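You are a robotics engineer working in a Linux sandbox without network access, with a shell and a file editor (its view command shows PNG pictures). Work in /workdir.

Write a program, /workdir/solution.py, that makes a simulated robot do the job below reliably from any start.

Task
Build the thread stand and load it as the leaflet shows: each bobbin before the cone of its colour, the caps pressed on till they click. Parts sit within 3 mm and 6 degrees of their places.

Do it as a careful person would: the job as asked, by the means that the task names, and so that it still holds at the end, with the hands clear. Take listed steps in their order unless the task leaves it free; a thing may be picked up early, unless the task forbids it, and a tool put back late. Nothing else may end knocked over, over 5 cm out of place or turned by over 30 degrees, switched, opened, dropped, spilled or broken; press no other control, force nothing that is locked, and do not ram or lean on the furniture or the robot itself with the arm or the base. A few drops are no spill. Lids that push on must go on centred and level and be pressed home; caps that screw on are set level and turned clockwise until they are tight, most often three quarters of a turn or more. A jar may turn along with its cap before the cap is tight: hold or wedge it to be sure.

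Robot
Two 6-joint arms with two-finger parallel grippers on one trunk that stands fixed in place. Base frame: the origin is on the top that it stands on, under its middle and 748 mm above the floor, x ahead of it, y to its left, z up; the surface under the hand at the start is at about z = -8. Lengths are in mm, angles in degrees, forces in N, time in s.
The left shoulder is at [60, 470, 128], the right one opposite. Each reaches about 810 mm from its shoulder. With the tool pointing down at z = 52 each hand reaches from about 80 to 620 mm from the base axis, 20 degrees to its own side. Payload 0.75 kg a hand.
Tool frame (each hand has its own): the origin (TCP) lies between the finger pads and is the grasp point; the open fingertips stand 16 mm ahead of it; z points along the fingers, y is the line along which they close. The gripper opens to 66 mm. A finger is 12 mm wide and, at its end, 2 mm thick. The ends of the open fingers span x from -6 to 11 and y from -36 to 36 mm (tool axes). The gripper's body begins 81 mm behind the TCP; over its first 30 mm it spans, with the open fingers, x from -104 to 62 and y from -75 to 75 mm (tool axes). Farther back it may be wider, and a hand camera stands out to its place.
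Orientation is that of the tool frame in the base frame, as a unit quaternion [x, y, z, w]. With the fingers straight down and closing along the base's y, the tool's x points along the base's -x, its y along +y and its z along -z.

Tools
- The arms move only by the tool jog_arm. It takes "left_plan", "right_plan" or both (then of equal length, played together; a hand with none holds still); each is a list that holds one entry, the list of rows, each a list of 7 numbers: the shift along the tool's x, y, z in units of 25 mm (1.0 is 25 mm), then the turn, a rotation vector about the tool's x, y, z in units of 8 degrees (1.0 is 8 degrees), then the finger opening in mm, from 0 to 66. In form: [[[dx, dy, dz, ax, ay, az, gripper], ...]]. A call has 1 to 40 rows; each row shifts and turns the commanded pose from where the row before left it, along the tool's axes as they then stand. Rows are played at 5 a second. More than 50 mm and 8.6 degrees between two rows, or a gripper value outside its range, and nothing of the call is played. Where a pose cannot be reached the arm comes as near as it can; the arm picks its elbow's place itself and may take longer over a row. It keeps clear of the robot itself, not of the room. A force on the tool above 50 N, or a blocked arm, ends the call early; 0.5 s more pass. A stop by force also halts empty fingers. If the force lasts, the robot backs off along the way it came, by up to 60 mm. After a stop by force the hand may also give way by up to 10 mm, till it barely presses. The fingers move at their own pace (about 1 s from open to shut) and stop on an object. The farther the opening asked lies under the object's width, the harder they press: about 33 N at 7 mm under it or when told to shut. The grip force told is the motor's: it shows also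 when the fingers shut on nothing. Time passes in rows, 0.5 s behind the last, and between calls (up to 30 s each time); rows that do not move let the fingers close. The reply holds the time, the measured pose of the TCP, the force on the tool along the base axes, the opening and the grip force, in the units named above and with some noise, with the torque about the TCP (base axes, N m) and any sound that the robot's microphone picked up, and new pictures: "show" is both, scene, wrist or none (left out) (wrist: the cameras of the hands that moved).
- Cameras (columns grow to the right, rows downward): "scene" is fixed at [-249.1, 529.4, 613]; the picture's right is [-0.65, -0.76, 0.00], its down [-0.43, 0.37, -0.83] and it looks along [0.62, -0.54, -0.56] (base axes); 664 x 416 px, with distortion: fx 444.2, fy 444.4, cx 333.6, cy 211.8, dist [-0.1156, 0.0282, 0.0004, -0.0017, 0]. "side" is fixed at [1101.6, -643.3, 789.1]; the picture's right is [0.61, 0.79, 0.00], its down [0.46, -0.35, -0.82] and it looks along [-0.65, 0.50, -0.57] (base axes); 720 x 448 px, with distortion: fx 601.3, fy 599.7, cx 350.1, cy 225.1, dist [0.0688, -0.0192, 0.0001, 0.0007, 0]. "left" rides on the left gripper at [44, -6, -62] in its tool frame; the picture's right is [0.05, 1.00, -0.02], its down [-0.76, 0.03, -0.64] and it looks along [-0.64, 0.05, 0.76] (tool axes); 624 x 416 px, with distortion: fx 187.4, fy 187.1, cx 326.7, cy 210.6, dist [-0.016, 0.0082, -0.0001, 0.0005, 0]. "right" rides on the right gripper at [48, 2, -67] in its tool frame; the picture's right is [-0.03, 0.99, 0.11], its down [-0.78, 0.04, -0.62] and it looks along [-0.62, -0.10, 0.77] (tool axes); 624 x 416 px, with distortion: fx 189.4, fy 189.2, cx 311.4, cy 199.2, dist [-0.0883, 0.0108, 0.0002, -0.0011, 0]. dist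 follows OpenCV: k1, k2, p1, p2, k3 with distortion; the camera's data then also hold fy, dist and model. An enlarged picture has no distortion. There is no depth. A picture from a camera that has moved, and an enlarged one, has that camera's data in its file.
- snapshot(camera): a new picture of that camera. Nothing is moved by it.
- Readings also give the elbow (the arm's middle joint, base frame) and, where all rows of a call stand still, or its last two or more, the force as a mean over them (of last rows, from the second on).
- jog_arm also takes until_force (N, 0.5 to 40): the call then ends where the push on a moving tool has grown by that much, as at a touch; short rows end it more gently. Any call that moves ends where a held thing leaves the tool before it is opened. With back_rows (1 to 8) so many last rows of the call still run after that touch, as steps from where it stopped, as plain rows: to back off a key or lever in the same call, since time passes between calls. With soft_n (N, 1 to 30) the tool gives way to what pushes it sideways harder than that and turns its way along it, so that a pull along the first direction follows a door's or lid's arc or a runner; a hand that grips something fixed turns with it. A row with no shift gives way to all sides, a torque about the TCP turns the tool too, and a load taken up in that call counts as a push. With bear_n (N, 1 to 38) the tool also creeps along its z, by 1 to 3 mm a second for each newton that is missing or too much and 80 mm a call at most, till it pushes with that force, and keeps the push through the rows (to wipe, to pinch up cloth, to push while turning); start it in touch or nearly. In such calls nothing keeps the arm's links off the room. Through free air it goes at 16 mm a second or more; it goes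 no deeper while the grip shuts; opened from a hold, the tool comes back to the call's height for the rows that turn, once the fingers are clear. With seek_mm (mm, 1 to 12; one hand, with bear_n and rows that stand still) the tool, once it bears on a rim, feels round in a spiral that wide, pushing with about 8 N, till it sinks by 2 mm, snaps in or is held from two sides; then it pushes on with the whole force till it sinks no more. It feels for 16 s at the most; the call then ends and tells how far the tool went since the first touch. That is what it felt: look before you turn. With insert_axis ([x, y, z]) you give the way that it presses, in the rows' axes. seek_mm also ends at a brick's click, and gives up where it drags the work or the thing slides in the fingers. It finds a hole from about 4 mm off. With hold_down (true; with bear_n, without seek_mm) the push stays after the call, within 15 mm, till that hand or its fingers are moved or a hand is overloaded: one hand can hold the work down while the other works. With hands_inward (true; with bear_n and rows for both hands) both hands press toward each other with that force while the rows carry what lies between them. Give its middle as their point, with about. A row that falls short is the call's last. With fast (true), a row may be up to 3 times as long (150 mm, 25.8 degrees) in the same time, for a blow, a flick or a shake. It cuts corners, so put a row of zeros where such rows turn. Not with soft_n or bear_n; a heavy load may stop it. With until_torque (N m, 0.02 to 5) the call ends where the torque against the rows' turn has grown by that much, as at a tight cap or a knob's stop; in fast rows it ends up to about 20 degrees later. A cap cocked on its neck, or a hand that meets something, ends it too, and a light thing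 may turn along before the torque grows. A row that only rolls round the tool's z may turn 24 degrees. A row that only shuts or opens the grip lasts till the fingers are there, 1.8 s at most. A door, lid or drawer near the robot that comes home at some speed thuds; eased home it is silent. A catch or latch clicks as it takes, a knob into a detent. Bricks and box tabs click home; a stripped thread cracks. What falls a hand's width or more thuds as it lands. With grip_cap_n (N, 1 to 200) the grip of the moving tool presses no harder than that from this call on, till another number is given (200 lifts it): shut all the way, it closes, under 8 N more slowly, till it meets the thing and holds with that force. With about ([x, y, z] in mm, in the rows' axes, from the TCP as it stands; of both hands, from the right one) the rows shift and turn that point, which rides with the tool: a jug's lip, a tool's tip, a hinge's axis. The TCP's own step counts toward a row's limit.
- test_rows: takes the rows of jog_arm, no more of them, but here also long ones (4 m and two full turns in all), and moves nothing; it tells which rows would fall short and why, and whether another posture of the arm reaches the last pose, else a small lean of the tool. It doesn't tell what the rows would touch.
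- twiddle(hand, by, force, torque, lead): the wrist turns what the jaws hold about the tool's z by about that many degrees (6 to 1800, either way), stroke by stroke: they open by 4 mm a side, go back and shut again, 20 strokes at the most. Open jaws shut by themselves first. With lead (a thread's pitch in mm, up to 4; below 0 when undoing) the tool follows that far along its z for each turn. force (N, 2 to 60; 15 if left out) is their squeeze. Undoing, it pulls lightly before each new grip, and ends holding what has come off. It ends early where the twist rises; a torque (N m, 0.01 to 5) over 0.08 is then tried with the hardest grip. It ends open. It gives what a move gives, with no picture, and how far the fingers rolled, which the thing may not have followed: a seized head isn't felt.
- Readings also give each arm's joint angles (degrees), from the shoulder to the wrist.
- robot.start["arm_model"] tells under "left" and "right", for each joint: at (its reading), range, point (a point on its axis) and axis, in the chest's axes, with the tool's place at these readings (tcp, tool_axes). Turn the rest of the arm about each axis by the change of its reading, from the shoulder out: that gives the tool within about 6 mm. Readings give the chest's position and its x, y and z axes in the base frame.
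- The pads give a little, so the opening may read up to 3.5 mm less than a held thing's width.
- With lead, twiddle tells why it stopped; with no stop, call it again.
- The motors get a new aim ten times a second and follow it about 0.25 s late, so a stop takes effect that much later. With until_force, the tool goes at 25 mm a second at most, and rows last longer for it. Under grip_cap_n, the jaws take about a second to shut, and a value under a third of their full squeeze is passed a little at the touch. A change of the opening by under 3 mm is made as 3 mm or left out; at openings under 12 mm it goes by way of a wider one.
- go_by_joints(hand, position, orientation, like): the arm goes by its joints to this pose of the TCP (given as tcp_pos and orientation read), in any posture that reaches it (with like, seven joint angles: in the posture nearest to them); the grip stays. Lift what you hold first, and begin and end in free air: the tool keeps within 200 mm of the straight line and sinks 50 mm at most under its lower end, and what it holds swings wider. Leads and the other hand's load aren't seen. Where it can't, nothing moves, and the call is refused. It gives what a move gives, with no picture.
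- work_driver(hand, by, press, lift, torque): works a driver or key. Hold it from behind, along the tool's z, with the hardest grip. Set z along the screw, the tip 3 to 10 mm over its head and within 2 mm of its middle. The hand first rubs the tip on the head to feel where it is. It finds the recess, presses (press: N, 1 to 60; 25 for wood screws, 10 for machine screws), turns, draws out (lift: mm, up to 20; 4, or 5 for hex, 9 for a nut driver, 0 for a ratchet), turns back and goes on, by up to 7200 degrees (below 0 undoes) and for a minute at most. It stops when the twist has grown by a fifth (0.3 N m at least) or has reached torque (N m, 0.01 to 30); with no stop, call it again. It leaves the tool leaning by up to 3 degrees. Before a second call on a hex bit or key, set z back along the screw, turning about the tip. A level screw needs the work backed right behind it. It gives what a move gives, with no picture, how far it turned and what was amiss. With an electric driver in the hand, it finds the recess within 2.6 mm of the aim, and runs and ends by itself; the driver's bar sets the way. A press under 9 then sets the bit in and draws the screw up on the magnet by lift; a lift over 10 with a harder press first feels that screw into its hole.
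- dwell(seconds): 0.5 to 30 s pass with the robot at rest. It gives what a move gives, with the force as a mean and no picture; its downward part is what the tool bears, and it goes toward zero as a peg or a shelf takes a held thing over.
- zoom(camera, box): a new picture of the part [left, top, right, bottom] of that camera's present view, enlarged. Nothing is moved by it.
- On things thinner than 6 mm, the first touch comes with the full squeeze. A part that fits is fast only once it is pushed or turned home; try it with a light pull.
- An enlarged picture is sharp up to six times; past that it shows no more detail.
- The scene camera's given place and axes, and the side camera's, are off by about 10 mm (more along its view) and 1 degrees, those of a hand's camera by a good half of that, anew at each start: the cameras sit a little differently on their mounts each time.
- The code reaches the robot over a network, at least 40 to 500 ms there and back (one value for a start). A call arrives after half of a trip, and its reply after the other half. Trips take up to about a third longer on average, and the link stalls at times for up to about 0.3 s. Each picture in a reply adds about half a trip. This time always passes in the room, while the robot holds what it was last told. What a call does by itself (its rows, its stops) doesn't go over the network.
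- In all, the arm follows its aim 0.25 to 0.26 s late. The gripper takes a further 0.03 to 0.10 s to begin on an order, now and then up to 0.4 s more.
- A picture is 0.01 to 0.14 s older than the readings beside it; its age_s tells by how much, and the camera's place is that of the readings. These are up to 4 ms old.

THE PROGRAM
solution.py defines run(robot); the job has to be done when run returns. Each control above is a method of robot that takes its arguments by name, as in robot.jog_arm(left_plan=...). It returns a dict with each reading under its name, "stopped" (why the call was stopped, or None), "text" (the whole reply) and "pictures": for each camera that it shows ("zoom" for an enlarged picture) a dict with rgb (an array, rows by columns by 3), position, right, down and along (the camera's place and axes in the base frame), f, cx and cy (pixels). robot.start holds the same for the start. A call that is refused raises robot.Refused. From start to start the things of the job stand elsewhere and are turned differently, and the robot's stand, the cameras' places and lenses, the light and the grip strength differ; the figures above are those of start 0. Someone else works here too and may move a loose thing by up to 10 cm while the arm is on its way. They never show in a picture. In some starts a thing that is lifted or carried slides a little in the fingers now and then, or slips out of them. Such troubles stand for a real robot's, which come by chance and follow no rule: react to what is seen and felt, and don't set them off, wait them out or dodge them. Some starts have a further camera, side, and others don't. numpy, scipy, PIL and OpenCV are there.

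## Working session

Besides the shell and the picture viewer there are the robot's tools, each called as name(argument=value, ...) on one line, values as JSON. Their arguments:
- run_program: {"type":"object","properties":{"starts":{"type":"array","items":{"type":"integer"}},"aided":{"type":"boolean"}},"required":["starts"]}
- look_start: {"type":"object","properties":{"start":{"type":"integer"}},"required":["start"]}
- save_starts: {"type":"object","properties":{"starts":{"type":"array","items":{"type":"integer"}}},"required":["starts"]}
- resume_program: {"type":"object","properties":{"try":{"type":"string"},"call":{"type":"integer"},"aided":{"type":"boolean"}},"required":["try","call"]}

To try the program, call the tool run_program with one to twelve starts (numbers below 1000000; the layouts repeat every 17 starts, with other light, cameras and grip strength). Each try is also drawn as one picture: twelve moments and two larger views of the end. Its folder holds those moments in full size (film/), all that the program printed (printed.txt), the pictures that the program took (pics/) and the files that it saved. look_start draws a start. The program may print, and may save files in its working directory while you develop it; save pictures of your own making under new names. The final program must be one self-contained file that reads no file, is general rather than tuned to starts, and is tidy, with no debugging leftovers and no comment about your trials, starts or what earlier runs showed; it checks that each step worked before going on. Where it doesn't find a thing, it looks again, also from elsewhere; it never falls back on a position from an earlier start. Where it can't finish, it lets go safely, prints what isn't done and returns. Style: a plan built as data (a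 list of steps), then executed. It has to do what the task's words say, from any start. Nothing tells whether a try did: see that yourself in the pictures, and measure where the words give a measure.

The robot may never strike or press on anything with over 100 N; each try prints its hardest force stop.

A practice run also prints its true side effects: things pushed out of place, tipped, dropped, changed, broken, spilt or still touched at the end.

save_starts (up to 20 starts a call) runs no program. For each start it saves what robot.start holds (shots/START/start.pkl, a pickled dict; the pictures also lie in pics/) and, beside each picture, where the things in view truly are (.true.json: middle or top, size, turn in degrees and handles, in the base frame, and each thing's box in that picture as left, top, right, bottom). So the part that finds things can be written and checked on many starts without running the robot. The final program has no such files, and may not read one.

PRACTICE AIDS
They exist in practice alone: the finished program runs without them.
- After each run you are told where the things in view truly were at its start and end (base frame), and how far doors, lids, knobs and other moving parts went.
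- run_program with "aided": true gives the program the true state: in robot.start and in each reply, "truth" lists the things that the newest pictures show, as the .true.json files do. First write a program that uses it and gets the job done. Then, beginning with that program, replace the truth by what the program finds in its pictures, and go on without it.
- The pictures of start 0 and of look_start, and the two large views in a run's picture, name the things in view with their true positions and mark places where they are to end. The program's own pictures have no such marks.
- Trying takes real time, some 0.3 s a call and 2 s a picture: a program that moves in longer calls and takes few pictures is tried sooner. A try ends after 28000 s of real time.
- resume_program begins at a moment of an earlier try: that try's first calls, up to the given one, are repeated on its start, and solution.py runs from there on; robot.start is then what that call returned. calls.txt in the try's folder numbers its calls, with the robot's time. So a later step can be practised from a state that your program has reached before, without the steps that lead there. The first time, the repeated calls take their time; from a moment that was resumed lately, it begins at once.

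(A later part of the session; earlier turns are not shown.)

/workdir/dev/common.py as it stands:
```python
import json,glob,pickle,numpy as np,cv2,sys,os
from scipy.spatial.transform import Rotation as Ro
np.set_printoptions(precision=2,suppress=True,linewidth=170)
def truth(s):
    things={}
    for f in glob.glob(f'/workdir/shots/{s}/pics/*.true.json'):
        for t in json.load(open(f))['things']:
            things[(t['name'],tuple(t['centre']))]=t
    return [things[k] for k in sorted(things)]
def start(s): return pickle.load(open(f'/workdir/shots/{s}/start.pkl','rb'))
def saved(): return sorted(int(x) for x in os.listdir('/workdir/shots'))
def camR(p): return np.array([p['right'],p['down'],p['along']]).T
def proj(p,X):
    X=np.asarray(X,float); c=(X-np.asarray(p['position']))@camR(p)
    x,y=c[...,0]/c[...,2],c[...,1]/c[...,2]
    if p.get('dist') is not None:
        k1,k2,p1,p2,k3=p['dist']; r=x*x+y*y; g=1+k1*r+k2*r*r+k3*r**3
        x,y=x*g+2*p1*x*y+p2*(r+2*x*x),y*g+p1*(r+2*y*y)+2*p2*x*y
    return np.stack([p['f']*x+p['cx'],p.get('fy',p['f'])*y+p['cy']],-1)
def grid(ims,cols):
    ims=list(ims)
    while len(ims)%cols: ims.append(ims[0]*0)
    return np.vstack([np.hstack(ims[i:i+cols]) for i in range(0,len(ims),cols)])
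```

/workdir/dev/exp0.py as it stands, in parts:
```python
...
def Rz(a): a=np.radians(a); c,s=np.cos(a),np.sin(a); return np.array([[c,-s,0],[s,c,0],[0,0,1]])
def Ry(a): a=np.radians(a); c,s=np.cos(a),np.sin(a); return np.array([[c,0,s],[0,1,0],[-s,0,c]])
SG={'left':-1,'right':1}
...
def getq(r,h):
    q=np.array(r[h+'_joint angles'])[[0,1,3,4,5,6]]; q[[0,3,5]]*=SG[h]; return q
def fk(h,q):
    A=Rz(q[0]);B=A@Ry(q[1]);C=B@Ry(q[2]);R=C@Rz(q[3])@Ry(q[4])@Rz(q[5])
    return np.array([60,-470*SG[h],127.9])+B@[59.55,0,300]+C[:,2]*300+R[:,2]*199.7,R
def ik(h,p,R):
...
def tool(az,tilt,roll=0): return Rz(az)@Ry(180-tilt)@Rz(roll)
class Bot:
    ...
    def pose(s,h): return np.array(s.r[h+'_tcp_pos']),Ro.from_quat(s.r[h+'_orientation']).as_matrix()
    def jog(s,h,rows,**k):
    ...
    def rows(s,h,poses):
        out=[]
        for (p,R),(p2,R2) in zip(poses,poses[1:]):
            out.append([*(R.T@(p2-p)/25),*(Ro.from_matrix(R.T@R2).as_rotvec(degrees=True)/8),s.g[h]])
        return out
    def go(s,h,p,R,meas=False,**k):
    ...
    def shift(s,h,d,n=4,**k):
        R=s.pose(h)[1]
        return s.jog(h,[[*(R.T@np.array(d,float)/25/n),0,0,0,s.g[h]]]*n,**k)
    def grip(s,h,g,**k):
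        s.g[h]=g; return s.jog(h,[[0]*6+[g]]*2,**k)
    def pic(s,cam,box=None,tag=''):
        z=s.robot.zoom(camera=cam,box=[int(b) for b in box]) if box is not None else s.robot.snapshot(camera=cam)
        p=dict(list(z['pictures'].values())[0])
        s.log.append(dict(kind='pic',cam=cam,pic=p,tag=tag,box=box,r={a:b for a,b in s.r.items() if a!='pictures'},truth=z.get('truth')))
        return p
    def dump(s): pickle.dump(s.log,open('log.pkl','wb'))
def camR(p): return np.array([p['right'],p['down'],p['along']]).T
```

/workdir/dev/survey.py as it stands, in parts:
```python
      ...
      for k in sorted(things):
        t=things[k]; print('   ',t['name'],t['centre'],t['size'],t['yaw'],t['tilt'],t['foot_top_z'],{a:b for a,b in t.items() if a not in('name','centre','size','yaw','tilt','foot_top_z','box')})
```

View /workdir/view/a.png

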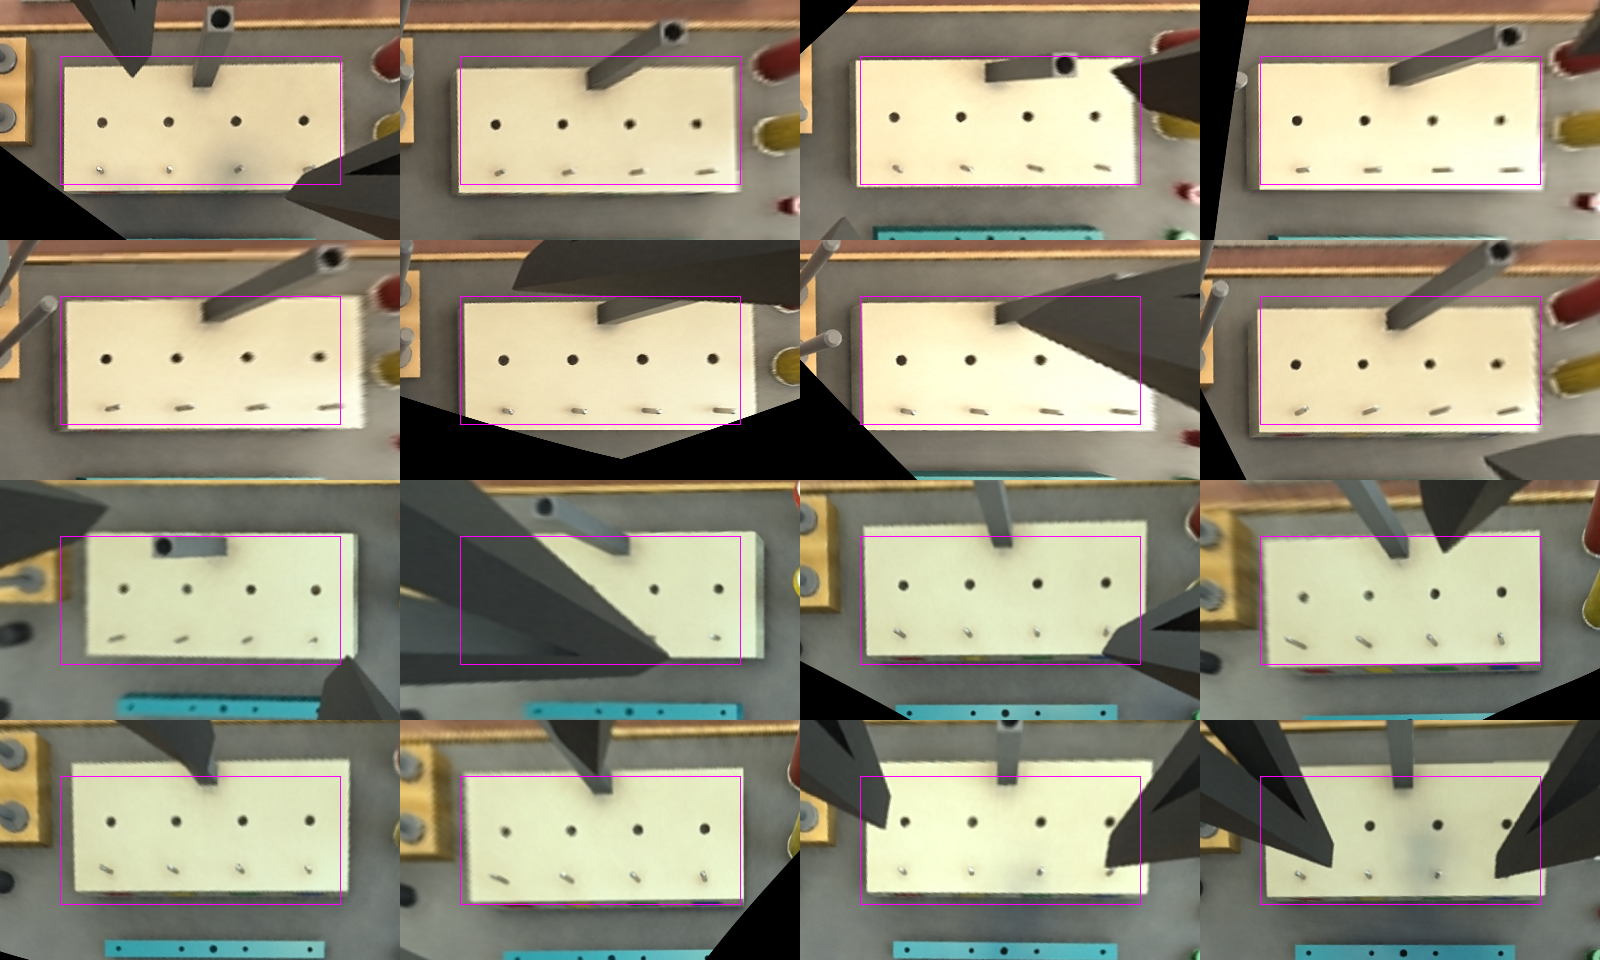

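```bash
cd /workdir && cat > dev/ba0.py <<'EOF'
import sys; sys.path.insert(0,'/workdir/dev')
from common import *
from exp0 import Rz,Ry,fk,ik,getq,SG
from scipy.ndimage import gaussian_filter1d
def rv(v): return cv2.Rodrigues(np.radians(np.asarray(v,float)))[0]
def px(p,c):
    z=np.maximum(c[...,2],1e-3); x,y=c[...,0]/z,c[...,1]/z
    if p.get('dist') is not None:
        k1,k2,p1,p2,k3=p['dist']; r=np.minimum(x*x+y*y,6); g=1+k1*r+k2*r*r+k3*r**3
        x,y=x*g+2*p1*x*y+p2*(r+2*x*x),y*g+p1*(r+2*y*y)+2*p2*x*y
    return np.stack([p['f']*x+p['cx'],p.get('fy',p['f'])*y+p['cy']],-1)
def line(a,b,n):
    a,b=np.array(a,float),np.array(b,float); t=(np.arange(n)+.5)[:,None]/n
    return np.hstack([a+(b-a)*t,np.tile((b-a)/np.linalg.norm(b-a),(n,1))])
def circle(c,r,n,a0=0,a1=360):
    a=np.radians(a0+(a1-a0)*(np.arange(n)+.5)/n); z=0*a; s=np.sign(a1-a0)
    return np.stack([c[0]+r*np.cos(a),c[1]+r*np.sin(a),c[2]+z,-s*np.sin(a),s*np.cos(a),z],1)
def edges(img,uv,n,reach):
    s=np.arange(-reach-2,reach+2.01,.5); t=np.stack([-n[:,1],n[:,0]],1); acc=0
    for o in(-1,0,1):
        g=(uv[:,None]+o*t[:,None]+s[None,:,None]*n[:,None]).astype(np.float32)
        acc=acc+cv2.remap(img,g[...,0],g[...,1],cv2.INTER_LINEAR,borderMode=cv2.BORDER_REPLICATE)/3
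    d=gaussian_filter1d(acc,1.4,axis=1,order=1)*2
    return s,d
def fit(p,model,x0,sig,reaches=(10,5,3,2),show=None,pol=None,xp=None):
    """model(x)-> (N,6) camera-frame points+tangents"""
    img=p['rgb'].astype(np.float32); x=np.array(x0,float); H,W=img.shape[:2]; xp=np.array(x0 if xp is None else xp,float); Pi=np.diag(1/np.array(sig,float)**2)
    for reach in reaches:
        m=model(x); uv=px(p,m[:,:3]); t=px(p,m[:,:3]+.1*m[:,3:])-uv; t/=np.linalg.norm(t,axis=1,keepdims=True)+1e-9; n=np.stack([t[:,1],-t[:,0]],1)
        ok=(m[:,2]>5)&(uv>3).all(1)&(uv<[W-4,H-4]).all(1)
        s,d=edges(img,uv,n,reach); g=np.linalg.norm(d,axis=2)/1.7
        if pol is not None: g=np.where(d.sum(2)*pol[:,None]>=0,g,0)
        pk=(g[:,1:-1]>g[:,:-2])&(g[:,1:-1]>=g[:,2:])&(g[:,1:-1]>2)&ok[:,None]
        sub=s[1:-1]+.25*(g[:,:-2]-g[:,2:])/np.minimum(g[:,:-2]-2*g[:,1:-1]+g[:,2:],-1e-6)
        st=np.where(pk,g[:,1:-1]/(g[:,1:-1]+10),0)
        J=np.stack([((px(p,model(x+np.eye(len(x))[k]*1e-3)[:,:3])-uv)*n).sum(1)*1e3 for k in range(len(x))],1); J[~ok]=0
        dx=np.zeros(len(x))
        for it,sg in enumerate(np.geomspace(reach*.6,reach*.3,5)):
            e=sub-(J@dx)[:,None]; w=st*np.exp(-.5*(e/sg)**2); j=w.argmax(1); i=np.arange(len(j)); w=w[i,j]; y=np.where(w>0,sub[i,j],0)
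            A=(J.T*w)@J/sg**2; dx=np.linalg.solve(A+Pi,(J.T*w)@y/sg**2-Pi@(x-xp))
        x=x+dx
    res=y-J@dx
    if show is not None:
        k=show.shape[1]/W
        for u,ww,nn,r in zip(px(p,model(x)[:,:3]),w,n,res):
            if np.abs(u).max()<5000: cv2.circle(show,tuple(np.round(((u+.5)*k-.5)*16).astype(int)),16,(255,0,255) if ww>.15 else (0,255,255),-1,cv2.LINE_AA,4)
    return dict(x=x,A=A,w=w,res=res,uv=uv+y[:,None]*n,n=n,ok=ok,frac=(w>.15).sum()/max(ok.sum(),1))
G0=dict(L=140,W=63.5,T=21,hx=5.5,sp=67.2,hr=5.2,sx=50,sw=9,sh=64,sr=6.5)
def stand(G):
    L,W,T=G['L'],G['W'],G['T']; C=[(W,-L,0),(W,L,0),(-W,L,0),(-W,-L,0)]; o=[];pol=[]
    for i in range(4): o.append(line(C[i],C[(i+1)%4],40 if i%2==0 else 20)); pol+=[1]*len(o[-1])
    for k in(-1.5,-.5,.5,1.5): o.append(circle((G['hx'],k*G['sp'],0),G['hr'],12)); pol+=[-1]*12
    o.append(circle((G['sx'],0,G['sh']),G['sr'],16)); pol+=[-1]*16
    return np.vstack(o),np.array(pol)
def coarse(p,c,R):
    g=np.stack(np.meshgrid(np.arange(130,-130,-2.),np.arange(220,-220,-2.),[0],indexing='ij'),-1)[:,:,0]
    uv=proj(p,g@R.T+c).astype(np.float32); im=cv2.remap(p['rgb'],uv[...,0],uv[...,1],cv2.INTER_LINEAR).min(2).astype(np.float32)
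    th=(np.percentile(im,90)+np.percentile(im,40))/2; im=np.tanh((im-th)/20).astype(np.float32); im[(uv<0).any(2)|(uv>[623,415]).any(2)]=0
    best=(-1e9,)
    t=np.stack(np.meshgrid(np.arange(90,-90.1,-2.),np.arange(170,-170.1,-2.),[0],indexing='ij'),-1)[:,:,0]
    for s in np.arange(.91,1.1,.03):
        for a in range(-6,7,2):
            l=t@Rz(a)/s; d=np.maximum(abs(l[...,0])-64,abs(l[...,1])-140); T=np.where(abs(d)<10,-np.sign(d),0).astype(np.float32)
            h=np.min([np.hypot(l[...,0]-5.5,l[...,1]-k*67.2) for k in(-1.5,-.5,.5,1.5)],0); T[h<9]=3;T[h<5.5]=-5
            m=cv2.matchTemplate(im,T,cv2.TM_CCORR)/s; i,j=np.unravel_index(m.argmax(),m.shape)
            if m[i,j]>best[0]: best=(m[i,j],s,a,g[i+45,j+85])
    _,s,a,o=best; K=np.array([[u,v,0] for u in(-64,64) for v in(-140,140)],float)
    return K,(K*s@Rz(a).T+o)@R.T+c
if __name__=='__main__':
  from scipy.optimize import least_squares
  out={};ims=[]
  for run in sys.argv[1:]:
    L=pickle.load(open(f'/workdir/runs/{run}/log.pkl','rb')); B=[t for t in L[0]['r']['truth'] if 'base' in t['name']][0]
    sc=B['size'][0]/280; c=np.array(B['centre']); c[2]=B['foot_top_z'][0]+21*sc; R=Rz(B['yaw']+90)
    M,pol=stand(G0); rec=[]
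    for i,e in enumerate(L):
        if e['kind']!='pic': continue
        p=e['pic']; K,Wd=coarse(p,c,R); Rc=camR(p); pc=p['position']
        def cam(x,m): 
            Q=rv(x[3:])@Rc; return np.hstack([(m[:,:3]*sc@R.T+c-pc-x[:3])@Q,m[:,3:]@R.T@Q])
        u=lambda v:v/np.linalg.norm(v,axis=1,keepdims=True)
        x0=least_squares(lambda x:np.r_[(u(cam(x,np.hstack([K,K]))[:,:3])-u((Wd-pc)@Rc)).ravel()*200,x/[8,8,8,3,3,3]],np.zeros(6)).x
        im=p['rgb'].copy(); f=fit(p,lambda x:cam(x,M),x0,[15]*3+[5]*3,(6,4,2,1.5),im,pol,np.zeros(6)); ims.append(cv2.resize(im[:280],None,fx=.75,fy=.75))
        rec.append(dict(f=f,p={k:v for k,v in p.items() if k!='rgb'},hand=e['cam'],r=e['r'],cmd=L[i-1]['cmd'],prev=L[i-2]['r']))
    out[run]=dict(rec=rec,c=c,R=R,sc=sc)
    for h in SG:
        X=np.array([r['f']['x'] for r in rec if r['hand']==h]); print(run,h,X.mean(0),X.std(0),np.array([r['f']['frac'] for r in rec if r['hand']==h]).round(1))
  pickle.dump(out,open('/workdir/dev/ba0.pkl','wb'))
  cv2.imwrite('/workdir/view/a.png',grid(ims[::8],4)[...,::-1])
EOF
python3 dev/ba0.py 005_start0 005_start5
cat > dev/ba1.py <<'EOF'
from ba0 import *
from scipy.optimize import least_squares
from scipy.sparse import lil_matrix
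D=pickle.load(open('/workdir/dev/ba0.pkl','rb'))
keys=['W','hx','sp','hr','sx','sh','sr']
for run,d in D.items():
  for h in SG:
    rec=[r for r in d['rec'] if r['hand']==h and r['f']['frac']>.6]; R,c,sc=d['R'],d['c'],d['sc']
    def one(r,x,M,b):
        Q=rv(x[3:])@camR(r['p']); f=r['f']
        return (((px(r['p'],(M[:,:3]*sc@R.T+c-r['p']['position']-x[:3])@Q)-f['uv'])*f['n']).sum(1)-b*pol)*np.sqrt(f['w'])
    pol=stand(G0)[1];K=len(keys)+1
    def res(v):
        M,_=stand({**G0,**dict(zip(keys,v))})
        return np.concatenate([one(r,v[K+6*i:K+6+6*i],M,v[K-1]) for i,r in enumerate(rec)])
    v=np.r_[[G0[k] for k in keys],0,np.concatenate([r['f']['x'] for r in rec])]; N=len(pol)
    for it in range(4):
        r0=res(v); J=np.zeros((len(r0),len(v)))
        for k in range(K): e=np.zeros(len(v));e[k]=1e-3;J[:,k]=(res(v+e)-r0)*1e3
        for k in range(6):
            e=np.zeros(len(v));e[K+k::6]=1e-3;dd=(res(v+e)-r0)*1e3
            for i in range(len(rec)): J[i*N:(i+1)*N,K+6*i+k]=dd[i*N:(i+1)*N]
        v=v-np.linalg.solve(J.T@J+1e-6*np.eye(len(v)),J.T@r0)
    print(run,h,dict(zip(keys+['bias'],v.round(2).tolist())),res(v).std())
EOF
cd dev; python3 ba1.py
```

```text
005_start0 left [ 1.07 -1.73 -2.25  0.74 -1.08 -0.2 ] [2.3  2.27 1.29 0.39 0.49 0.18] [0.9 1.  0.9 0.9 0.9 0.8 0.7 1.  0.8 0.9 0.8 0.9 0.9 0.9 0.9 1.  1.  0.8 0.8 0.6 1.  0.9 0.7 0.9 0.8 0.9 0.9 0.8 0.9 0.8]
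005_start0 right [-0.59  2.42 -0.21  1.17  1.35  0.  ] [2.51 6.37 2.09 0.82 1.02 0.59] [1.  0.4 0.9 0.9 0.9 0.9 0.8 0.8 0.9 1.  0.9 0.8 0.8 0.9 0.4 0.8 1.  1.  0.9 0.7 0.7 0.7 0.8 0.9 0.9 0.9 0.9 0.6 0.8 0.8]
005_start5 left [-0.26 -3.68  5.67 -3.83  3.21  0.37] [4.74 5.26 3.69 0.93 1.31 0.53] [0.9 0.9 0.9 0.9 0.8 0.9 0.9 0.9 0.9 1.  0.8 0.9 0.9 0.8 0.8 0.4 0.8 1.  0.7 0.7 0.9 0.9 0.9 0.8 0.9 0.9 0.9 0.9 1.  0.7]
005_start5 right [-1.54 -5.23  5.58 -1.22 -0.95  2.68] [3.32 2.68 2.54 0.65 0.71 0.24] [0.6 0.9 0.9 0.8 0.7 0.8 0.9 0.6 0.8 0.8 0.7 0.7 0.6 0.7 0.8 0.6 0.9 0.9 0.9 0.7 0.9 0.6 0.8 1.  0.9 0.8 0.8 0.6 1.  0.7]
005_start0 left {'W': 63.56, 'hx': 5.7, 'sp': 67.65, 'hr': 5.25, 'sx': 50.16, 'sh': 63.97, 'sr': 6.97, 'bias': 0.18} 0.10811048349485501
005_start0 right {'W': 63.55, 'hx': 5.77, 'sp': 67.61, 'hr': 5.19, 'sx': 50.4, 'sh': 63.99, 'sr': 7.09, 'bias': 0.25} 0.11238486341601733
005_start5 left {'W': 63.52, 'hx': 5.62, 'sp': 67.62, 'hr': 5.12, 'sx': 50.17, 'sh': 63.95, 'sr': 6.83, 'bias': 0.34} 0.10596160829660599
005_start5 right {'W': 63.49, 'hx': 5.66, 'sp': 67.6, 'hr': 5.38, 'sx': 50.36, 'sh': 63.92, 'sr': 7.32, 'bias': 0.52} 0.13412737255346505
```

View /workdir/view/a.png

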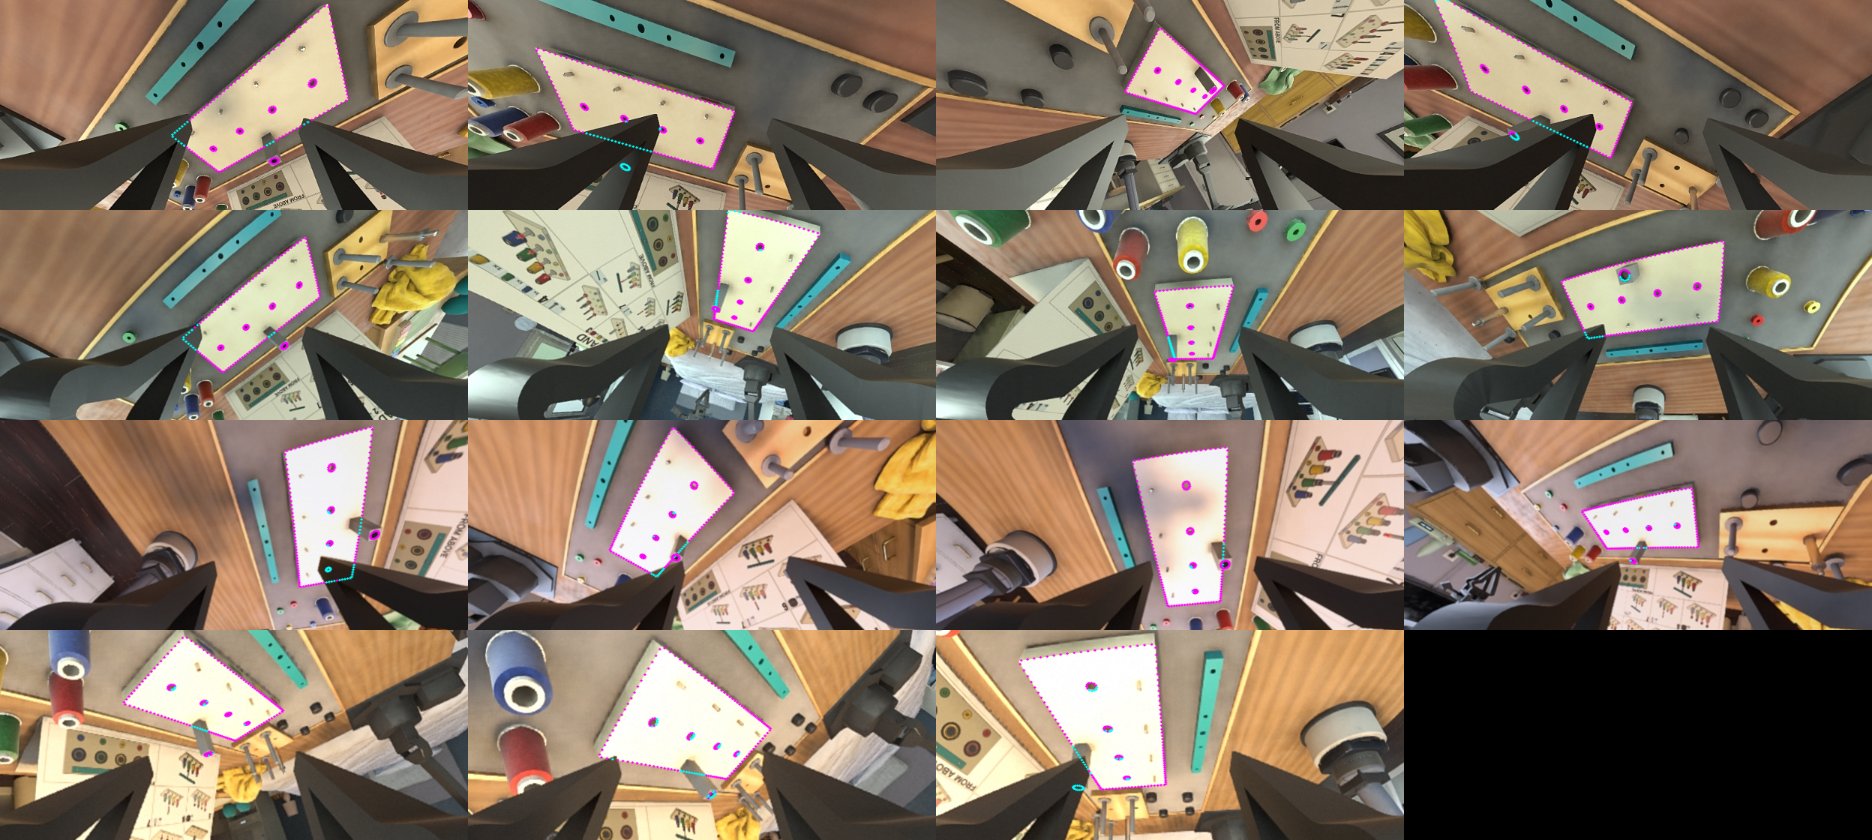

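```bash
cd /workdir/dev && cat > ba2.py <<'EOF'
from ba0 import *
from scipy.optimize import least_squares
D=pickle.load(open('/workdir/dev/ba0.pkl','rb'))
G=dict(L=145,W=66,T=22,hx=6,sp=70,hr=5.4,sx=52,sh=66,sr=7.3); M,pol=stand(G)
def chain(h,q):
    A=Rz(q[0]);B=A@Ry(q[1]);C=B@Ry(q[2]);E=C@Rz(q[3]);F=E@Ry(q[4]);R=F@Rz(q[5])
    s=np.array([60,-470*SG[h],127.9]);e=s+B@[59.55,0,300];w=e+C[:,2]*300
    return np.array([s,s,e,w,w,w]),np.array([A[:,2],A[:,1],A[:,1],C[:,2],E[:,1],F[:,2]]),R
def cols(h,r,terms):
    q=getq(r['r'],h); P,A,R=chain(h,q); pc=r['p']['position']
    J=np.hstack([np.radians(np.cross(A,pc-P)),A]); o=[];n=[]
    g=np.array([0,0,-1.])
    com=[((P[1]+P[2])/2,.8,1),((P[2]+P[3])/2,.75,2),(P[3]+R[:,2]*85-R[:,0]*8,.9,5)]
    tau=np.array([sum(m*9.81e-3*np.cross(c-P[j],g)@A[j] for c,m,l in com if l>=j) for j in range(6)])
    dq=ik(h,*r['cmd'])-q
    if 'off' in terms: o+=list(J); n+=[('off',3)]*6
    if 'mount' in terms: o+=[np.r_[R[:,k],0,0,0] for k in range(3)]+[np.r_[0,0,0,R[:,k]] for k in range(3)]; n+=[('mp',5)]*3+[('mr',.6)]*3
    if 'sag' in terms: o+=[J[j]*tau[j] for j in(1,2,3,4)]; n+=[('sag',2)]*4
    if 'play' in terms: o+=[J[j]*np.tanh(tau[j]/.05) for j in(3,4)]; n+=[('play',2)]*2
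    if 'back' in terms: o+=[J[j]*np.sign(q-getq(r['prev'],h))[j] for j in range(6)]; n+=[('back',1)]*6
    if 'dq' in terms: o+=[J[j]*dq[j] for j in range(6)]; n+=[('dq',1)]*6
    if 'gain' in terms: o+=[J[j]*np.radians(q[j]-[SG[h]*50,20,70,0,80,0][j]) for j in range(6)]; n+=[('gain',2)]*6
    if 'foot' in terms: o+=[np.r_[np.radians(np.cross(a,pc-P[0])),a] for a in np.eye(3)[:2]]+[np.r_[a,0,0,0] for a in np.eye(3)]; n+=[('foot',1)]*2+[('footp',3)]*3
    if 'len' in terms: o+=[np.r_[(P[2]-P[1])/306,0,0,0],np.r_[A[3],0,0,0]]; n+=[('len',2)]*2
    return np.array(o).T,n
def prep(d):
    R,c,sc=d['R'],d['c'],d['sc']*280/290; out=[]
    for r in d['rec']:
        f=r['f']
        if f['frac']<.65: continue
        def one(x):
            Q=rv(x[3:6])@camR(r['p'])
            return (((px(r['p'],(M[:,:3]*sc@R.T+c-r['p']['position']-x[:3])@Q)-f['uv'])*f['n']).sum(1)-x[6]*pol)*np.sqrt(f['w'])/.3
        s=least_squares(one,np.r_[f['x'],0]); r['x']=s.x[:6]; r['C']=np.linalg.inv(s.jac.T@s.jac)[:6,:6]; out.append(r)
    return out
def solve(d,rec,terms,verbose):
    A=[];y=[];raw=[];c=d['c']
    for r in rec:
        J,n=cols(r['hand'],r,terms); v=r['p']['position']-c
        S=np.array([[1,0,0,0,0,0],[0,1,0,0,0,0],[0,0,1,0,0,0],[*np.radians(np.cross([0,0,1],v)),0,0,1],[*(v/100),0,0,0]]).T
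        F=np.hstack([-S,J*(r['hand']=='left'),J*(r['hand']=='right')]); W=np.linalg.inv(np.linalg.cholesky(r['C']+np.diag([.3]*3+[.07]*3)**2))
        A.append(W@F);y.append(W@r['x']);raw.append(F)
    pr=np.array([.4,.4,.5,.3,.15]+[s for _,s in n]*2); A=np.vstack(A); y=np.concatenate(y)
    v=np.linalg.solve(A.T@A+np.diag(pr**-2.),A.T@y); E=np.array([r['x']-F@v for r,F in zip(rec,raw)])
    print(terms,'chi',np.sqrt(np.mean((A@v-y)**2)).round(2),E.std(0))
    if verbose:
        print('   stand',v[:5])
        for k in range(2):
            w=v[5+k*len(n):][:len(n)]; print('   ',{a:w[[b==a for b,_ in n]].round(2).tolist() for a in dict(n)})
if __name__=='__main__':
  for run,d in D.items():
    rec=prep(d); print(run,len(rec))
    for t in (['off','mount'],['off','mount','sag'],['off','mount','sag','play'],['off','mount','sag','back'],['off','mount','sag','dq'],['off','mount','sag','gain'],['off','mount','sag','foot','len']): solve(d,rec,t,len(t)==3)
    solve(d,rec,['off','mount','sag','play','back','gain','foot','len'],1)
EOF
python3 ba2.py
```

```text
005_start0 56
['off', 'mount'] chi 1.98 [1.09 1.52 1.36 0.14 0.27 0.06]
['off', 'mount', 'sag'] chi 1.95 [1.07 1.52 1.33 0.13 0.26 0.06]
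   stand [ 3.26  1.44  1.6   0.17 -0.22]
    {'off': [-0.06, 0.58, -1.32, 0.9, 0.22, 0.0], 'mp': [-1.9, 1.91, -0.74], 'mr': [-0.7, -0.22, -0.0], 'sag': [-0.01, 0.22, -0.25, -0.3]}
    {'off': [-0.74, 0.19, -1.1, 2.35, -0.41, -1.21], 'mp': [-1.81, -2.43, -0.74], 'mr': [0.13, 0.4, -0.04], 'sag': [-0.0, 0.23, -0.14, -0.43]}
['off', 'mount', 'sag', 'play'] chi 1.95 [1.07 1.51 1.33 0.13 0.26 0.06]
['off', 'mount', 'sag', 'back'] chi 1.94 [1.05 1.5  1.33 0.14 0.26 0.06]
['off', 'mount', 'sag', 'dq'] chi 1.94 [1.03 1.52 1.31 0.13 0.25 0.06]
['off', 'mount', 'sag', 'gain'] chi 1.93 [1.03 1.48 1.3  0.14 0.26 0.06]
['off', 'mount', 'sag', 'foot', 'len'] chi 1.82 [0.97 1.46 1.19 0.12 0.24 0.05]
['off', 'mount', 'sag', 'play', 'back', 'gain', 'foot', 'len'] chi 1.8 [0.97 1.43 1.19 0.12 0.23 0.06]
   stand [ 0.12  0.03  0.05  0.1  -0.04]
    {'off': [-0.23, 0.57, -1.02, 0.71, 0.12, -0.1], 'mp': [-1.99, 2.0, 0.32], 'mr': [-0.65, -0.2, -0.01], 'sag': [0.08, 0.12, 0.32, -0.12], 'play': [0.0, 0.06], 'back': [0.01, -0.0, 0.0, -0.0, 0.03, -0.0], 'gain': [-0.08, -0.45, 0.14, 0.07, 0.02, -0.01], 'foot': [-0.36, -0.64], 'footp': [-2.19, 0.75, -0.75], 'len': [0.11, 0.41]}
    {'off': [-0.81, -0.65, -0.36, 2.4, -0.45, -1.21], 'mp': [-2.11, -2.59, -1.15], 'mr': [0.07, 0.51, -0.02], 'sag': [0.25, -0.08, -0.29, -0.11], 'play': [0.02, 0.01], 'back': [0.0, 0.03, 0.01, 0.01, 0.01, 0.01], 'gain': [-0.04, -1.43, 0.22, -0.18, 0.17, 0.0], 'foot': [0.47, -0.49], 'footp': [-4.28, -2.21, -1.09], 'len': [-0.93, -0.88]}
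005_start5 53
['off', 'mount'] chi 0.84 [0.84 0.51 0.68 0.08 0.18 0.06]
['off', 'mount', 'sag'] chi 0.84 [0.88 0.52 0.67 0.09 0.17 0.06]
   stand [ 1.22 -2.68  0.54  0.1  -0.32]
    {'off': [1.25, -0.81, -0.4, -4.72, -1.43, 1.05], 'mp': [-5.49, -3.23, -2.28], 'mr': [0.57, 0.12, 0.13], 'sag': [0.02, 0.21, 0.03, -0.45]}
    {'off': [-0.3, 0.25, -0.21, -0.51, 0.68, -3.16], 'mp': [5.42, 2.59, -9.22], 'mr': [0.42, 0.08, -0.15], 'sag': [-0.01, 0.02, -0.16, -0.06]}
['off', 'mount', 'sag', 'play'] chi 0.84 [0.88 0.52 0.67 0.09 0.18 0.06]
['off', 'mount', 'sag', 'back'] chi 0.83 [0.86 0.5  0.66 0.09 0.17 0.06]
['off', 'mount', 'sag', 'dq'] chi 0.83 [0.87 0.51 0.67 0.09 0.18 0.06]
['off', 'mount', 'sag', 'gain'] chi 0.81 [0.8  0.45 0.66 0.09 0.18 0.07]
['off', 'mount', 'sag', 'foot', 'len'] chi 0.67 [0.64 0.37 0.68 0.08 0.15 0.05]
['off', 'mount', 'sag', 'play', 'back', 'gain', 'foot', 'len'] chi 0.65 [0.63 0.35 0.66 0.09 0.15 0.05]
   stand [ 0.07 -0.12 -0.02  0.12 -0.06]
    {'off': [1.21, 0.46, -1.25, -4.67, -1.14, 1.01], 'mp': [-5.83, -3.3, -2.49], 'mr': [0.54, 0.18, 0.12], 'sag': [-0.05, 0.27, 0.21, -0.2], 'play': [-0.03, -0.18], 'back': [0.0, 0.01, -0.0, -0.01, -0.02, -0.02], 'gain': [-0.03, 0.36, 0.14, 0.1, 0.21, 0.0], 'foot': [-0.38, -0.17], 'footp': [-2.91, 5.22, -0.02], 'len': [-0.95, 0.55]}
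    {'off': [-0.22, 0.55, 0.08, -0.45, 0.5, -3.12], 'mp': [5.73, 2.7, -9.42], 'mr': [0.39, 0.06, -0.16], 'sag': [-0.04, -0.02, 0.14, -0.05], 'play': [-0.01, 0.01], 'back': [-0.0, -0.0, 0.0, 0.0, 0.0, 0.01], 'gain': [-0.09, 0.11, -0.03, 0.15, -0.04, 0.01], 'foot': [-0.02, -0.11], 'footp': [-0.76, 1.36, 0.79], 'len': [0.01, 0.25]}
```

```bash
cd /workdir
cat dev/exp0.py - > solution.py <<'EOF'
OFF={'left':np.array([-0.06,0.58,-1.32,0.9,0.22,0]),'right':np.array([-0.74,0.19,-1.1,2.35,-0.41,-1.21])}
def run(robot):
    b=Bot(robot); out=open('o.txt','w')
    b.log.append(dict(kind='start',r={k:v for k,v in robot.start.items()}))
    def goto(h,p,R,n=1):
        q=ik(h,np.array(p,float)+[3.3,1.4,1.6],R)-OFF[h]-[0,.6,-.3,0,0,0]; P,Q=fk(h,q); b.go(h,P,Q)
        for i in range(n): b.shift(h,P-b.pose(h)[0],1)
    def zoom(cam,X,half,tag):
        st=robot.start;P=dict(st['pictures'][cam])
        if cam in SG:
            R0=Ro.from_quat(st[cam+'_orientation']).as_matrix(); p,R=b.pose(cam)
            pos=p+R@R0.T@(P['position']-st[cam+'_tcp_pos']);C=R@R0.T@camR(P)
        else: pos,C=P['position'],camR(P)
        x=(np.array(X)-pos)@C; u=x[:2]/x[2]*P['f']+[P['cx'],P['cy']]; r=half/x[2]*P['f']; H,W=P['rgb'].shape[:2]
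        try: b.pic(cam,[max(0,u[0]-1.5*r),max(0,u[1]-r),min(W,u[0]+1.5*r),min(H,u[1]+r)],tag)
        except robot.Refused as e: print(tag,e)
    # hand shape
    goto('left',[260,130,215],tool(-90,55),0); 
    for roll in (0,90):
        goto('right',[260,-110,120],tool(roll,0),0); zoom('left',[260,-110,220],150,'hand')
    goto('right',[260,-130,150],tool(90,55),0)
    goto('left',[300,40,130],tool(-80,0),0)
    for g in (66,40,20,0): b.grip('left',g); b.pic('left',None,'fing%d'%g)
    goto('left',[300,140,230],tool(-40,0),0)
    for name,p,z,hang in (('mast',[334,322],85,35),('pin',[313,197],82,35),('cap',[160,242],18,10)):
        b.grip('left',45); goto('left',[*p,200],tool(-40,0),0); goto('left',[*p,z+50],tool(-40,0)); goto('left',[*p,z],tool(-40,0),2); b.grip('left',0); print(name,b.r['left_width'],b.r['left_grasp_force'])
        b.shift('left',[0,0,200-z],8)
        goto('left',[260,-50,150+hang],tool(-90,0)); zoom('right',[260,-50,150],hang+32,name)
        if name=='cap': goto('left',[260,-60,150],tool(-90,60)); zoom('right',[260,-68,145],30,name)
        goto('left',[*p,220],tool(-40,0),0); goto('left',[*p,z+30],tool(-40,0),2); goto('left',[*p,z+22],tool(-40,0),2); b.shift('left',[0,0,-22],6,until_force=8); print(b.pose('left')[0]); b.grip('left',45); b.shift('left',[0,0,200-z],4)
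    goto('left',[260,130,150],tool(-90,55),0)
    for name,p,z,hang in (('cone',[337,-218],52,25),('bobbin',[262,-237],16,12)):
        b.grip('right',60); goto('right',[*p,200],tool(40,0),0); goto('right',[*p,z+50],tool(40,0)); goto('right',[*p,z],tool(40,0),2); b.grip('right',0); print(name,b.r['right_width'],b.r['right_grasp_force'])
        b.shift('right',[0,0,200-z],8)
        goto('right',[260,50,150+hang],tool(90,0)); zoom('left',[260,50,150],hang+25,name)
        goto('right',[260,40,160],tool(90,60)); zoom('left',[260,40+hang,150],hang+20,name)
        goto('right',[*p,220],tool(40,0),0); goto('right',[*p,z+20],tool(40,0)); b.shift('right',[0,0,-22],6,until_force=8); b.grip('right',60); b.shift('right',[0,0,200-z],4)
    goto('right',[300,-300,230],tool(40,0),0)
    goto('left',[260,0,90],tool(-70,30)); zoom('left',[273,19,25],20,'peg')
    goto('left',[330,0,150],tool(-40,50)); zoom('left',[318+50,-7,82],25,'socket')
    # joint friction
    goto('left',[300,0,200],tool(-60,30)); h='left'; q0=ik(h,*b.cmd[h])
    for d in list(np.arange(0,2,.15))+list(np.arange(2,-2,-.15))+[0,2,0,-2,1,-1,1.5,-1.5,0]:
        q=q0+d*np.array([1,1,-1,1,1,1]); b.jog(h,b.rows(h,[b.cmd[h],fk(h,q)]))
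        print('%.2f'%d,ik(h,*b.pose(h))-q0,b.r[h+'_contact_force'],file=out)
    b.dump()
EOF
```

```text
(no output)
```

run_program(starts=[0], aided=true)

```text
start 0: the program crashed; ended at 33 s after 25 calls; force stops 0; side effects: wj mast is still touched; picture: runs/006_start0/film.png
truly, at the start (base frame, mm): thread stand base middle [318.0, -11.0, 40.0], turned -85.0 degrees; spool pin middle [274.0, 351.0, 50.0], turned -146.0 degrees; red thread cone middle [414.0, -211.0, 29.0], turned -85.0 degrees; red bobbin middle [262.0, -237.0, 3.0], turned -89.0 degrees; spool pin middle [403.0, 360.0, 50.0], turned -78.0 degrees; yellow thread cone middle [337.0, -218.0, 29.0], turned -85.0 degrees; yellow bobbin middle [287.0, -331.0, 3.0], turned -159.0 degrees; spool pin middle [313.0, 197.0, 47.0], turned 168.0 degrees; green thread cone middle [561.0, -265.0, 24.0], turned -138.0 degrees; green bobbin middle [212.0, -229.0, 3.0], turned -146.0 degrees; spool pin middle [376.0, 203.0, 47.0], turned -118.0 degrees; blue thread cone middle [427.0, -265.0, 29.0], turned -179.0 degrees; blue bobbin middle [417.0, -317.0, 3.0], turned 43.0 degrees; mast rod middle [334.0, 322.0, 48.0], turned -160.0 degrees; thread guide bar middle [198.0, -22.0, 4.0], turned -85.0 degrees; spool cap middle [160.0, 242.0, 7.0], turned 16.0 degrees
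truly, at the end (base frame, mm): thread stand base middle [318.0, -11.0, 40.0], turned -85.0 degrees; spool pin middle [274.0, 351.0, 50.0], turned -146.0 degrees; red thread cone middle [414.0, -211.0, 29.0], turned -85.0 degrees; red bobbin middle [262.0, -237.0, 3.0], turned -89.0 degrees; spool pin middle [403.0, 360.0, 50.0], turned -78.0 degrees; yellow thread cone middle [337.0, -218.0, 29.0], turned -85.0 degrees; yellow bobbin middle [287.0, -331.0, 3.0], turned -159.0 degrees; spool pin middle [313.0, 197.0, 47.0], turned 168.0 degrees; green thread cone middle [561.0, -265.0, 24.0], turned -138.0 degrees; green bobbin middle [212.0, -229.0, 3.0], turned -146.0 degrees; spool pin middle [376.0, 203.0, 47.0], turned -118.0 degrees; blue thread cone middle [427.0, -265.0, 29.0], turned -179.0 degrees; blue bobbin middle [417.0, -317.0, 3.0], turned 43.0 degrees; mast rod middle [333.0, 323.0, 154.0], turned -160.0 degrees; thread guide bar middle [198.0, -22.0, 4.0], turned -85.0 degrees; spool cap middle [160.0, 242.0, 7.0], turned 16.0 degrees
mast 14.4 33.0
Traceback (most recent call last):
  File "solution.py", line 93, in run
    goto('left',[260,-50,150+hang],tool(-90,0)); zoom('right',[260,-50,150],hang+32,name)
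    ~~~~^^^^^^^^^^^^^^^^^^^^^^^^^^^^^^^^^^^^^^^
  File "solution.py", line 71, in goto
    q=ik(h,np.array(p,float)+[3.3,1.4,1.6],R)-OFF[h]-[0,.6,-.3,0,0,0]; P,Q=fk(h,q); b.go(h,P,Q)
      ~~~~~~~~~~~~~~~~~~~~~~~~~~~~~~~~~~~~~~~^~~~~~~
TypeError: unsupported operand type(s) for -: 'NoneType' and 'float'
```

```bash
cd /workdir && sed -i 's/\[260,-50,/[230,-10,/g; s/\[260,50,/[230,10,/g; s/\[260,-130,150\]/[230,-85,150]/; s/\[260,130,150\]/[230,85,150]/; s/\[260,-60,150\]/[230,-25,150]/; s/\[260,-68,145\]/[230,-33,145]/; s/\[260,40,160\]/[230,0,160]/; s/\[260,40+hang,150\]/[230,hang,150]/; s/\[300,40,130\]/[300,90,130]/' solution.py && python3 - <<'EOF'
import sys; sys.path.insert(0,'/workdir/dev')
from exp0 import *
print(ik('left',np.array([233,-9,187]),tool(-90,0)),ik('right',np.array([233,11,177]),tool(90,0)),ik('right',np.array([233,-85,150]),tool(90,55)),ik('left',np.array([260,0,90]),tool(-70,30)),ik('left',np.array([330,0,150]),tool(-40,50)),ik('left',np.array([300,0,200]),tool(-60,30)))
EOF
```

```text
[-70.14  32.58  50.13  -0.    97.29  19.86] [ 70.22  32.8   51.68   0.    95.53 -19.78] [ 52.    -5.2  129.14  77.11  31.16 -99.17] [-66.21  16.71 100.07  -3.45  33.32   6.17] [-67.65  13.89 101.04  50.14  27.59 -65.32] [-63.64  13.87  82.23   2.25  53.96  -4.47]
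```

run_program(starts=[0], aided=true)

```text
start 0: the program ran to its end; ended at 228 s after 187 calls; force stops 1, the hardest at 56 N; side effects: none; picture: runs/007_start0/film.png
truly, at the start (base frame, mm): thread stand base middle [318.0, -11.0, 40.0], turned -85.0 degrees; spool pin middle [274.0, 351.0, 50.0], turned -146.0 degrees; red thread cone middle [414.0, -211.0, 29.0], turned -85.0 degrees; red bobbin middle [262.0, -237.0, 3.0], turned -89.0 degrees; spool pin middle [403.0, 360.0, 50.0], turned -78.0 degrees; yellow thread cone middle [337.0, -218.0, 29.0], turned -85.0 degrees; yellow bobbin middle [287.0, -331.0, 3.0], turned -159.0 degrees; spool pin middle [313.0, 197.0, 47.0], turned 168.0 degrees; green thread cone middle [561.0, -265.0, 24.0], turned -138.0 degrees; green bobbin middle [212.0, -229.0, 3.0], turned -146.0 degrees; spool pin middle [376.0, 203.0, 47.0], turned -118.0 degrees; blue thread cone middle [427.0, -265.0, 29.0], turned -179.0 degrees; blue bobbin middle [417.0, -317.0, 3.0], turned 43.0 degrees; mast rod middle [334.0, 322.0, 48.0], turned -160.0 degrees; thread guide bar middle [198.0, -22.0, 4.0], turned -85.0 degrees; spool cap middle [160.0, 242.0, 7.0], turned 16.0 degrees
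truly, at the end (base frame, mm): thread stand base middle [318.0, -11.0, 40.0], turned -85.0 degrees; spool pin middle [235.0, 359.0, 6.0], turned 140.0 degrees; red thread cone middle [415.0, -210.0, 29.0], turned -84.0 degrees; red bobbin middle [269.0, -234.0, 3.0], turned -80.0 degrees; spool pin middle [403.0, 360.0, 50.0], turned -78.0 degrees; yellow thread cone middle [388.0, -250.0, 15.0], turned -75.0 degrees; yellow bobbin middle [287.0, -331.0, 3.0], turned -159.0 degrees; spool pin middle [275.0, 256.0, 18.0], turned -136.0 degrees; green thread cone middle [561.0, -265.0, 24.0], turned -138.0 degrees; green bobbin middle [212.0, -229.0, 3.0], turned -146.0 degrees; spool pin middle [376.0, 203.0, 47.0], turned -118.0 degrees; blue thread cone middle [433.0, -269.0, 29.0], turned 177.0 degrees; blue bobbin middle [417.0, -316.0, 3.0], turned 43.0 degrees; mast rod middle [346.0, 424.0, 0.0], turned -147.0 degrees; thread guide bar middle [197.0, -22.0, 4.0], turned -85.0 degrees; spool cap middle [165.0, 244.0, 7.0], turned 13.0 degrees
N']
   !! None ['stops so far: 1, the hardest at 56 N']
   !! None ['stops so far: 1, the hardest at 56 N']
   !! None ['stops so far: 1, the hardest at 56 N']
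   !! None ['stops so far: 1, the hardest at 56 N']
   !! None ['stops so far: 1, the hardest at 56 N']
   !! None ['stops so far: 1, the hardest at 56 N']
   !! None ['stops so far: 1, the hardest at 56 N']
   !! None ['stops so far: 1, the hardest at 56 N']
   !! None ['stops so far: 1, the hardest at 56 N']
   !! None ['stops so far: 1, the hardest at 56 N']
   !! None ['stops so far: 1, the hardest at 56 N']
   !! None ['stops so far: 1, the hardest at 56 N']
   !! None ['stops so far: 1, the hardest at 56 N']
   !! None ['stops so far: 1, the hardest at 56 N']
   !! None ['stops so far: 1, the hardest at 56 N']
   !! None ['stops so far: 1, the hardest at 56 N']
   !! None ['stops so far: 1, the hardest at 56 N']
   !! None ['stops so far: 1, the hardest at 56 N']
   !! None ['stops so far: 1, the hardest at 56 N']
   !! None ['stops so far: 1, the hardest at 56 N']
   !! None ['stops so far: 1, the hardest at 56 N']
   !! None ['stops so far: 1, the hardest at 56 N']
   !! None ['stops so far: 1, the hardest at 56 N']
   !! None ['stops so far: 1, the hardest at 56 N']
   !! None ['stops so far: 1, the hardest at 56 N']
   !! None ['stops so far: 1, the hardest at 56 N']
   !! None ['stops so far: 1, the hardest at 56 N']
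   !! None ['stops so far: 1, the hardest at 56 N']
   !! None ['stops so far: 1, the hardest at 56 N']
   !! None ['stops so far: 1, the hardest at 56 N']
   !! None ['stops so far: 1, the hardest at 56 N']
   !! None ['stops so far: 1, the hardest at 56 N']
   !! None ['stops so far: 1, the hardest at 56 N']
   !! None ['stops so far: 1, the hardest at 56 N']
   !! None ['stops so far: 1, the hardest at 56 N']
   !! None ['stops so far: 1, the hardest at 56 N']
   !! None ['stops so far: 1, the hardest at 56 N']
   !! None ['stops so far: 1, the hardest at 56 N']
   !! None ['stops so far: 1, the hardest at 56 N']
   !! None ['stops so far: 1, the hardest at 56 N']
   !! None ['stops so far: 1, the hardest at 56 N']
   !! None ['stops so far: 1, the hardest at 56 N']
   !! None ['stops so far: 1, the hardest at 56 N']
   !! None ['stops so far: 1, the hardest at 56 N']
   !! None ['stops so far: 1, the hardest at 56 N']
   !! None ['stops so far: 1, the hardest at 56 N']
   !! None ['stops so far: 1, the hardest at 56 N']
   !! None ['stops so far: 1, the hardest at 56 N']
```

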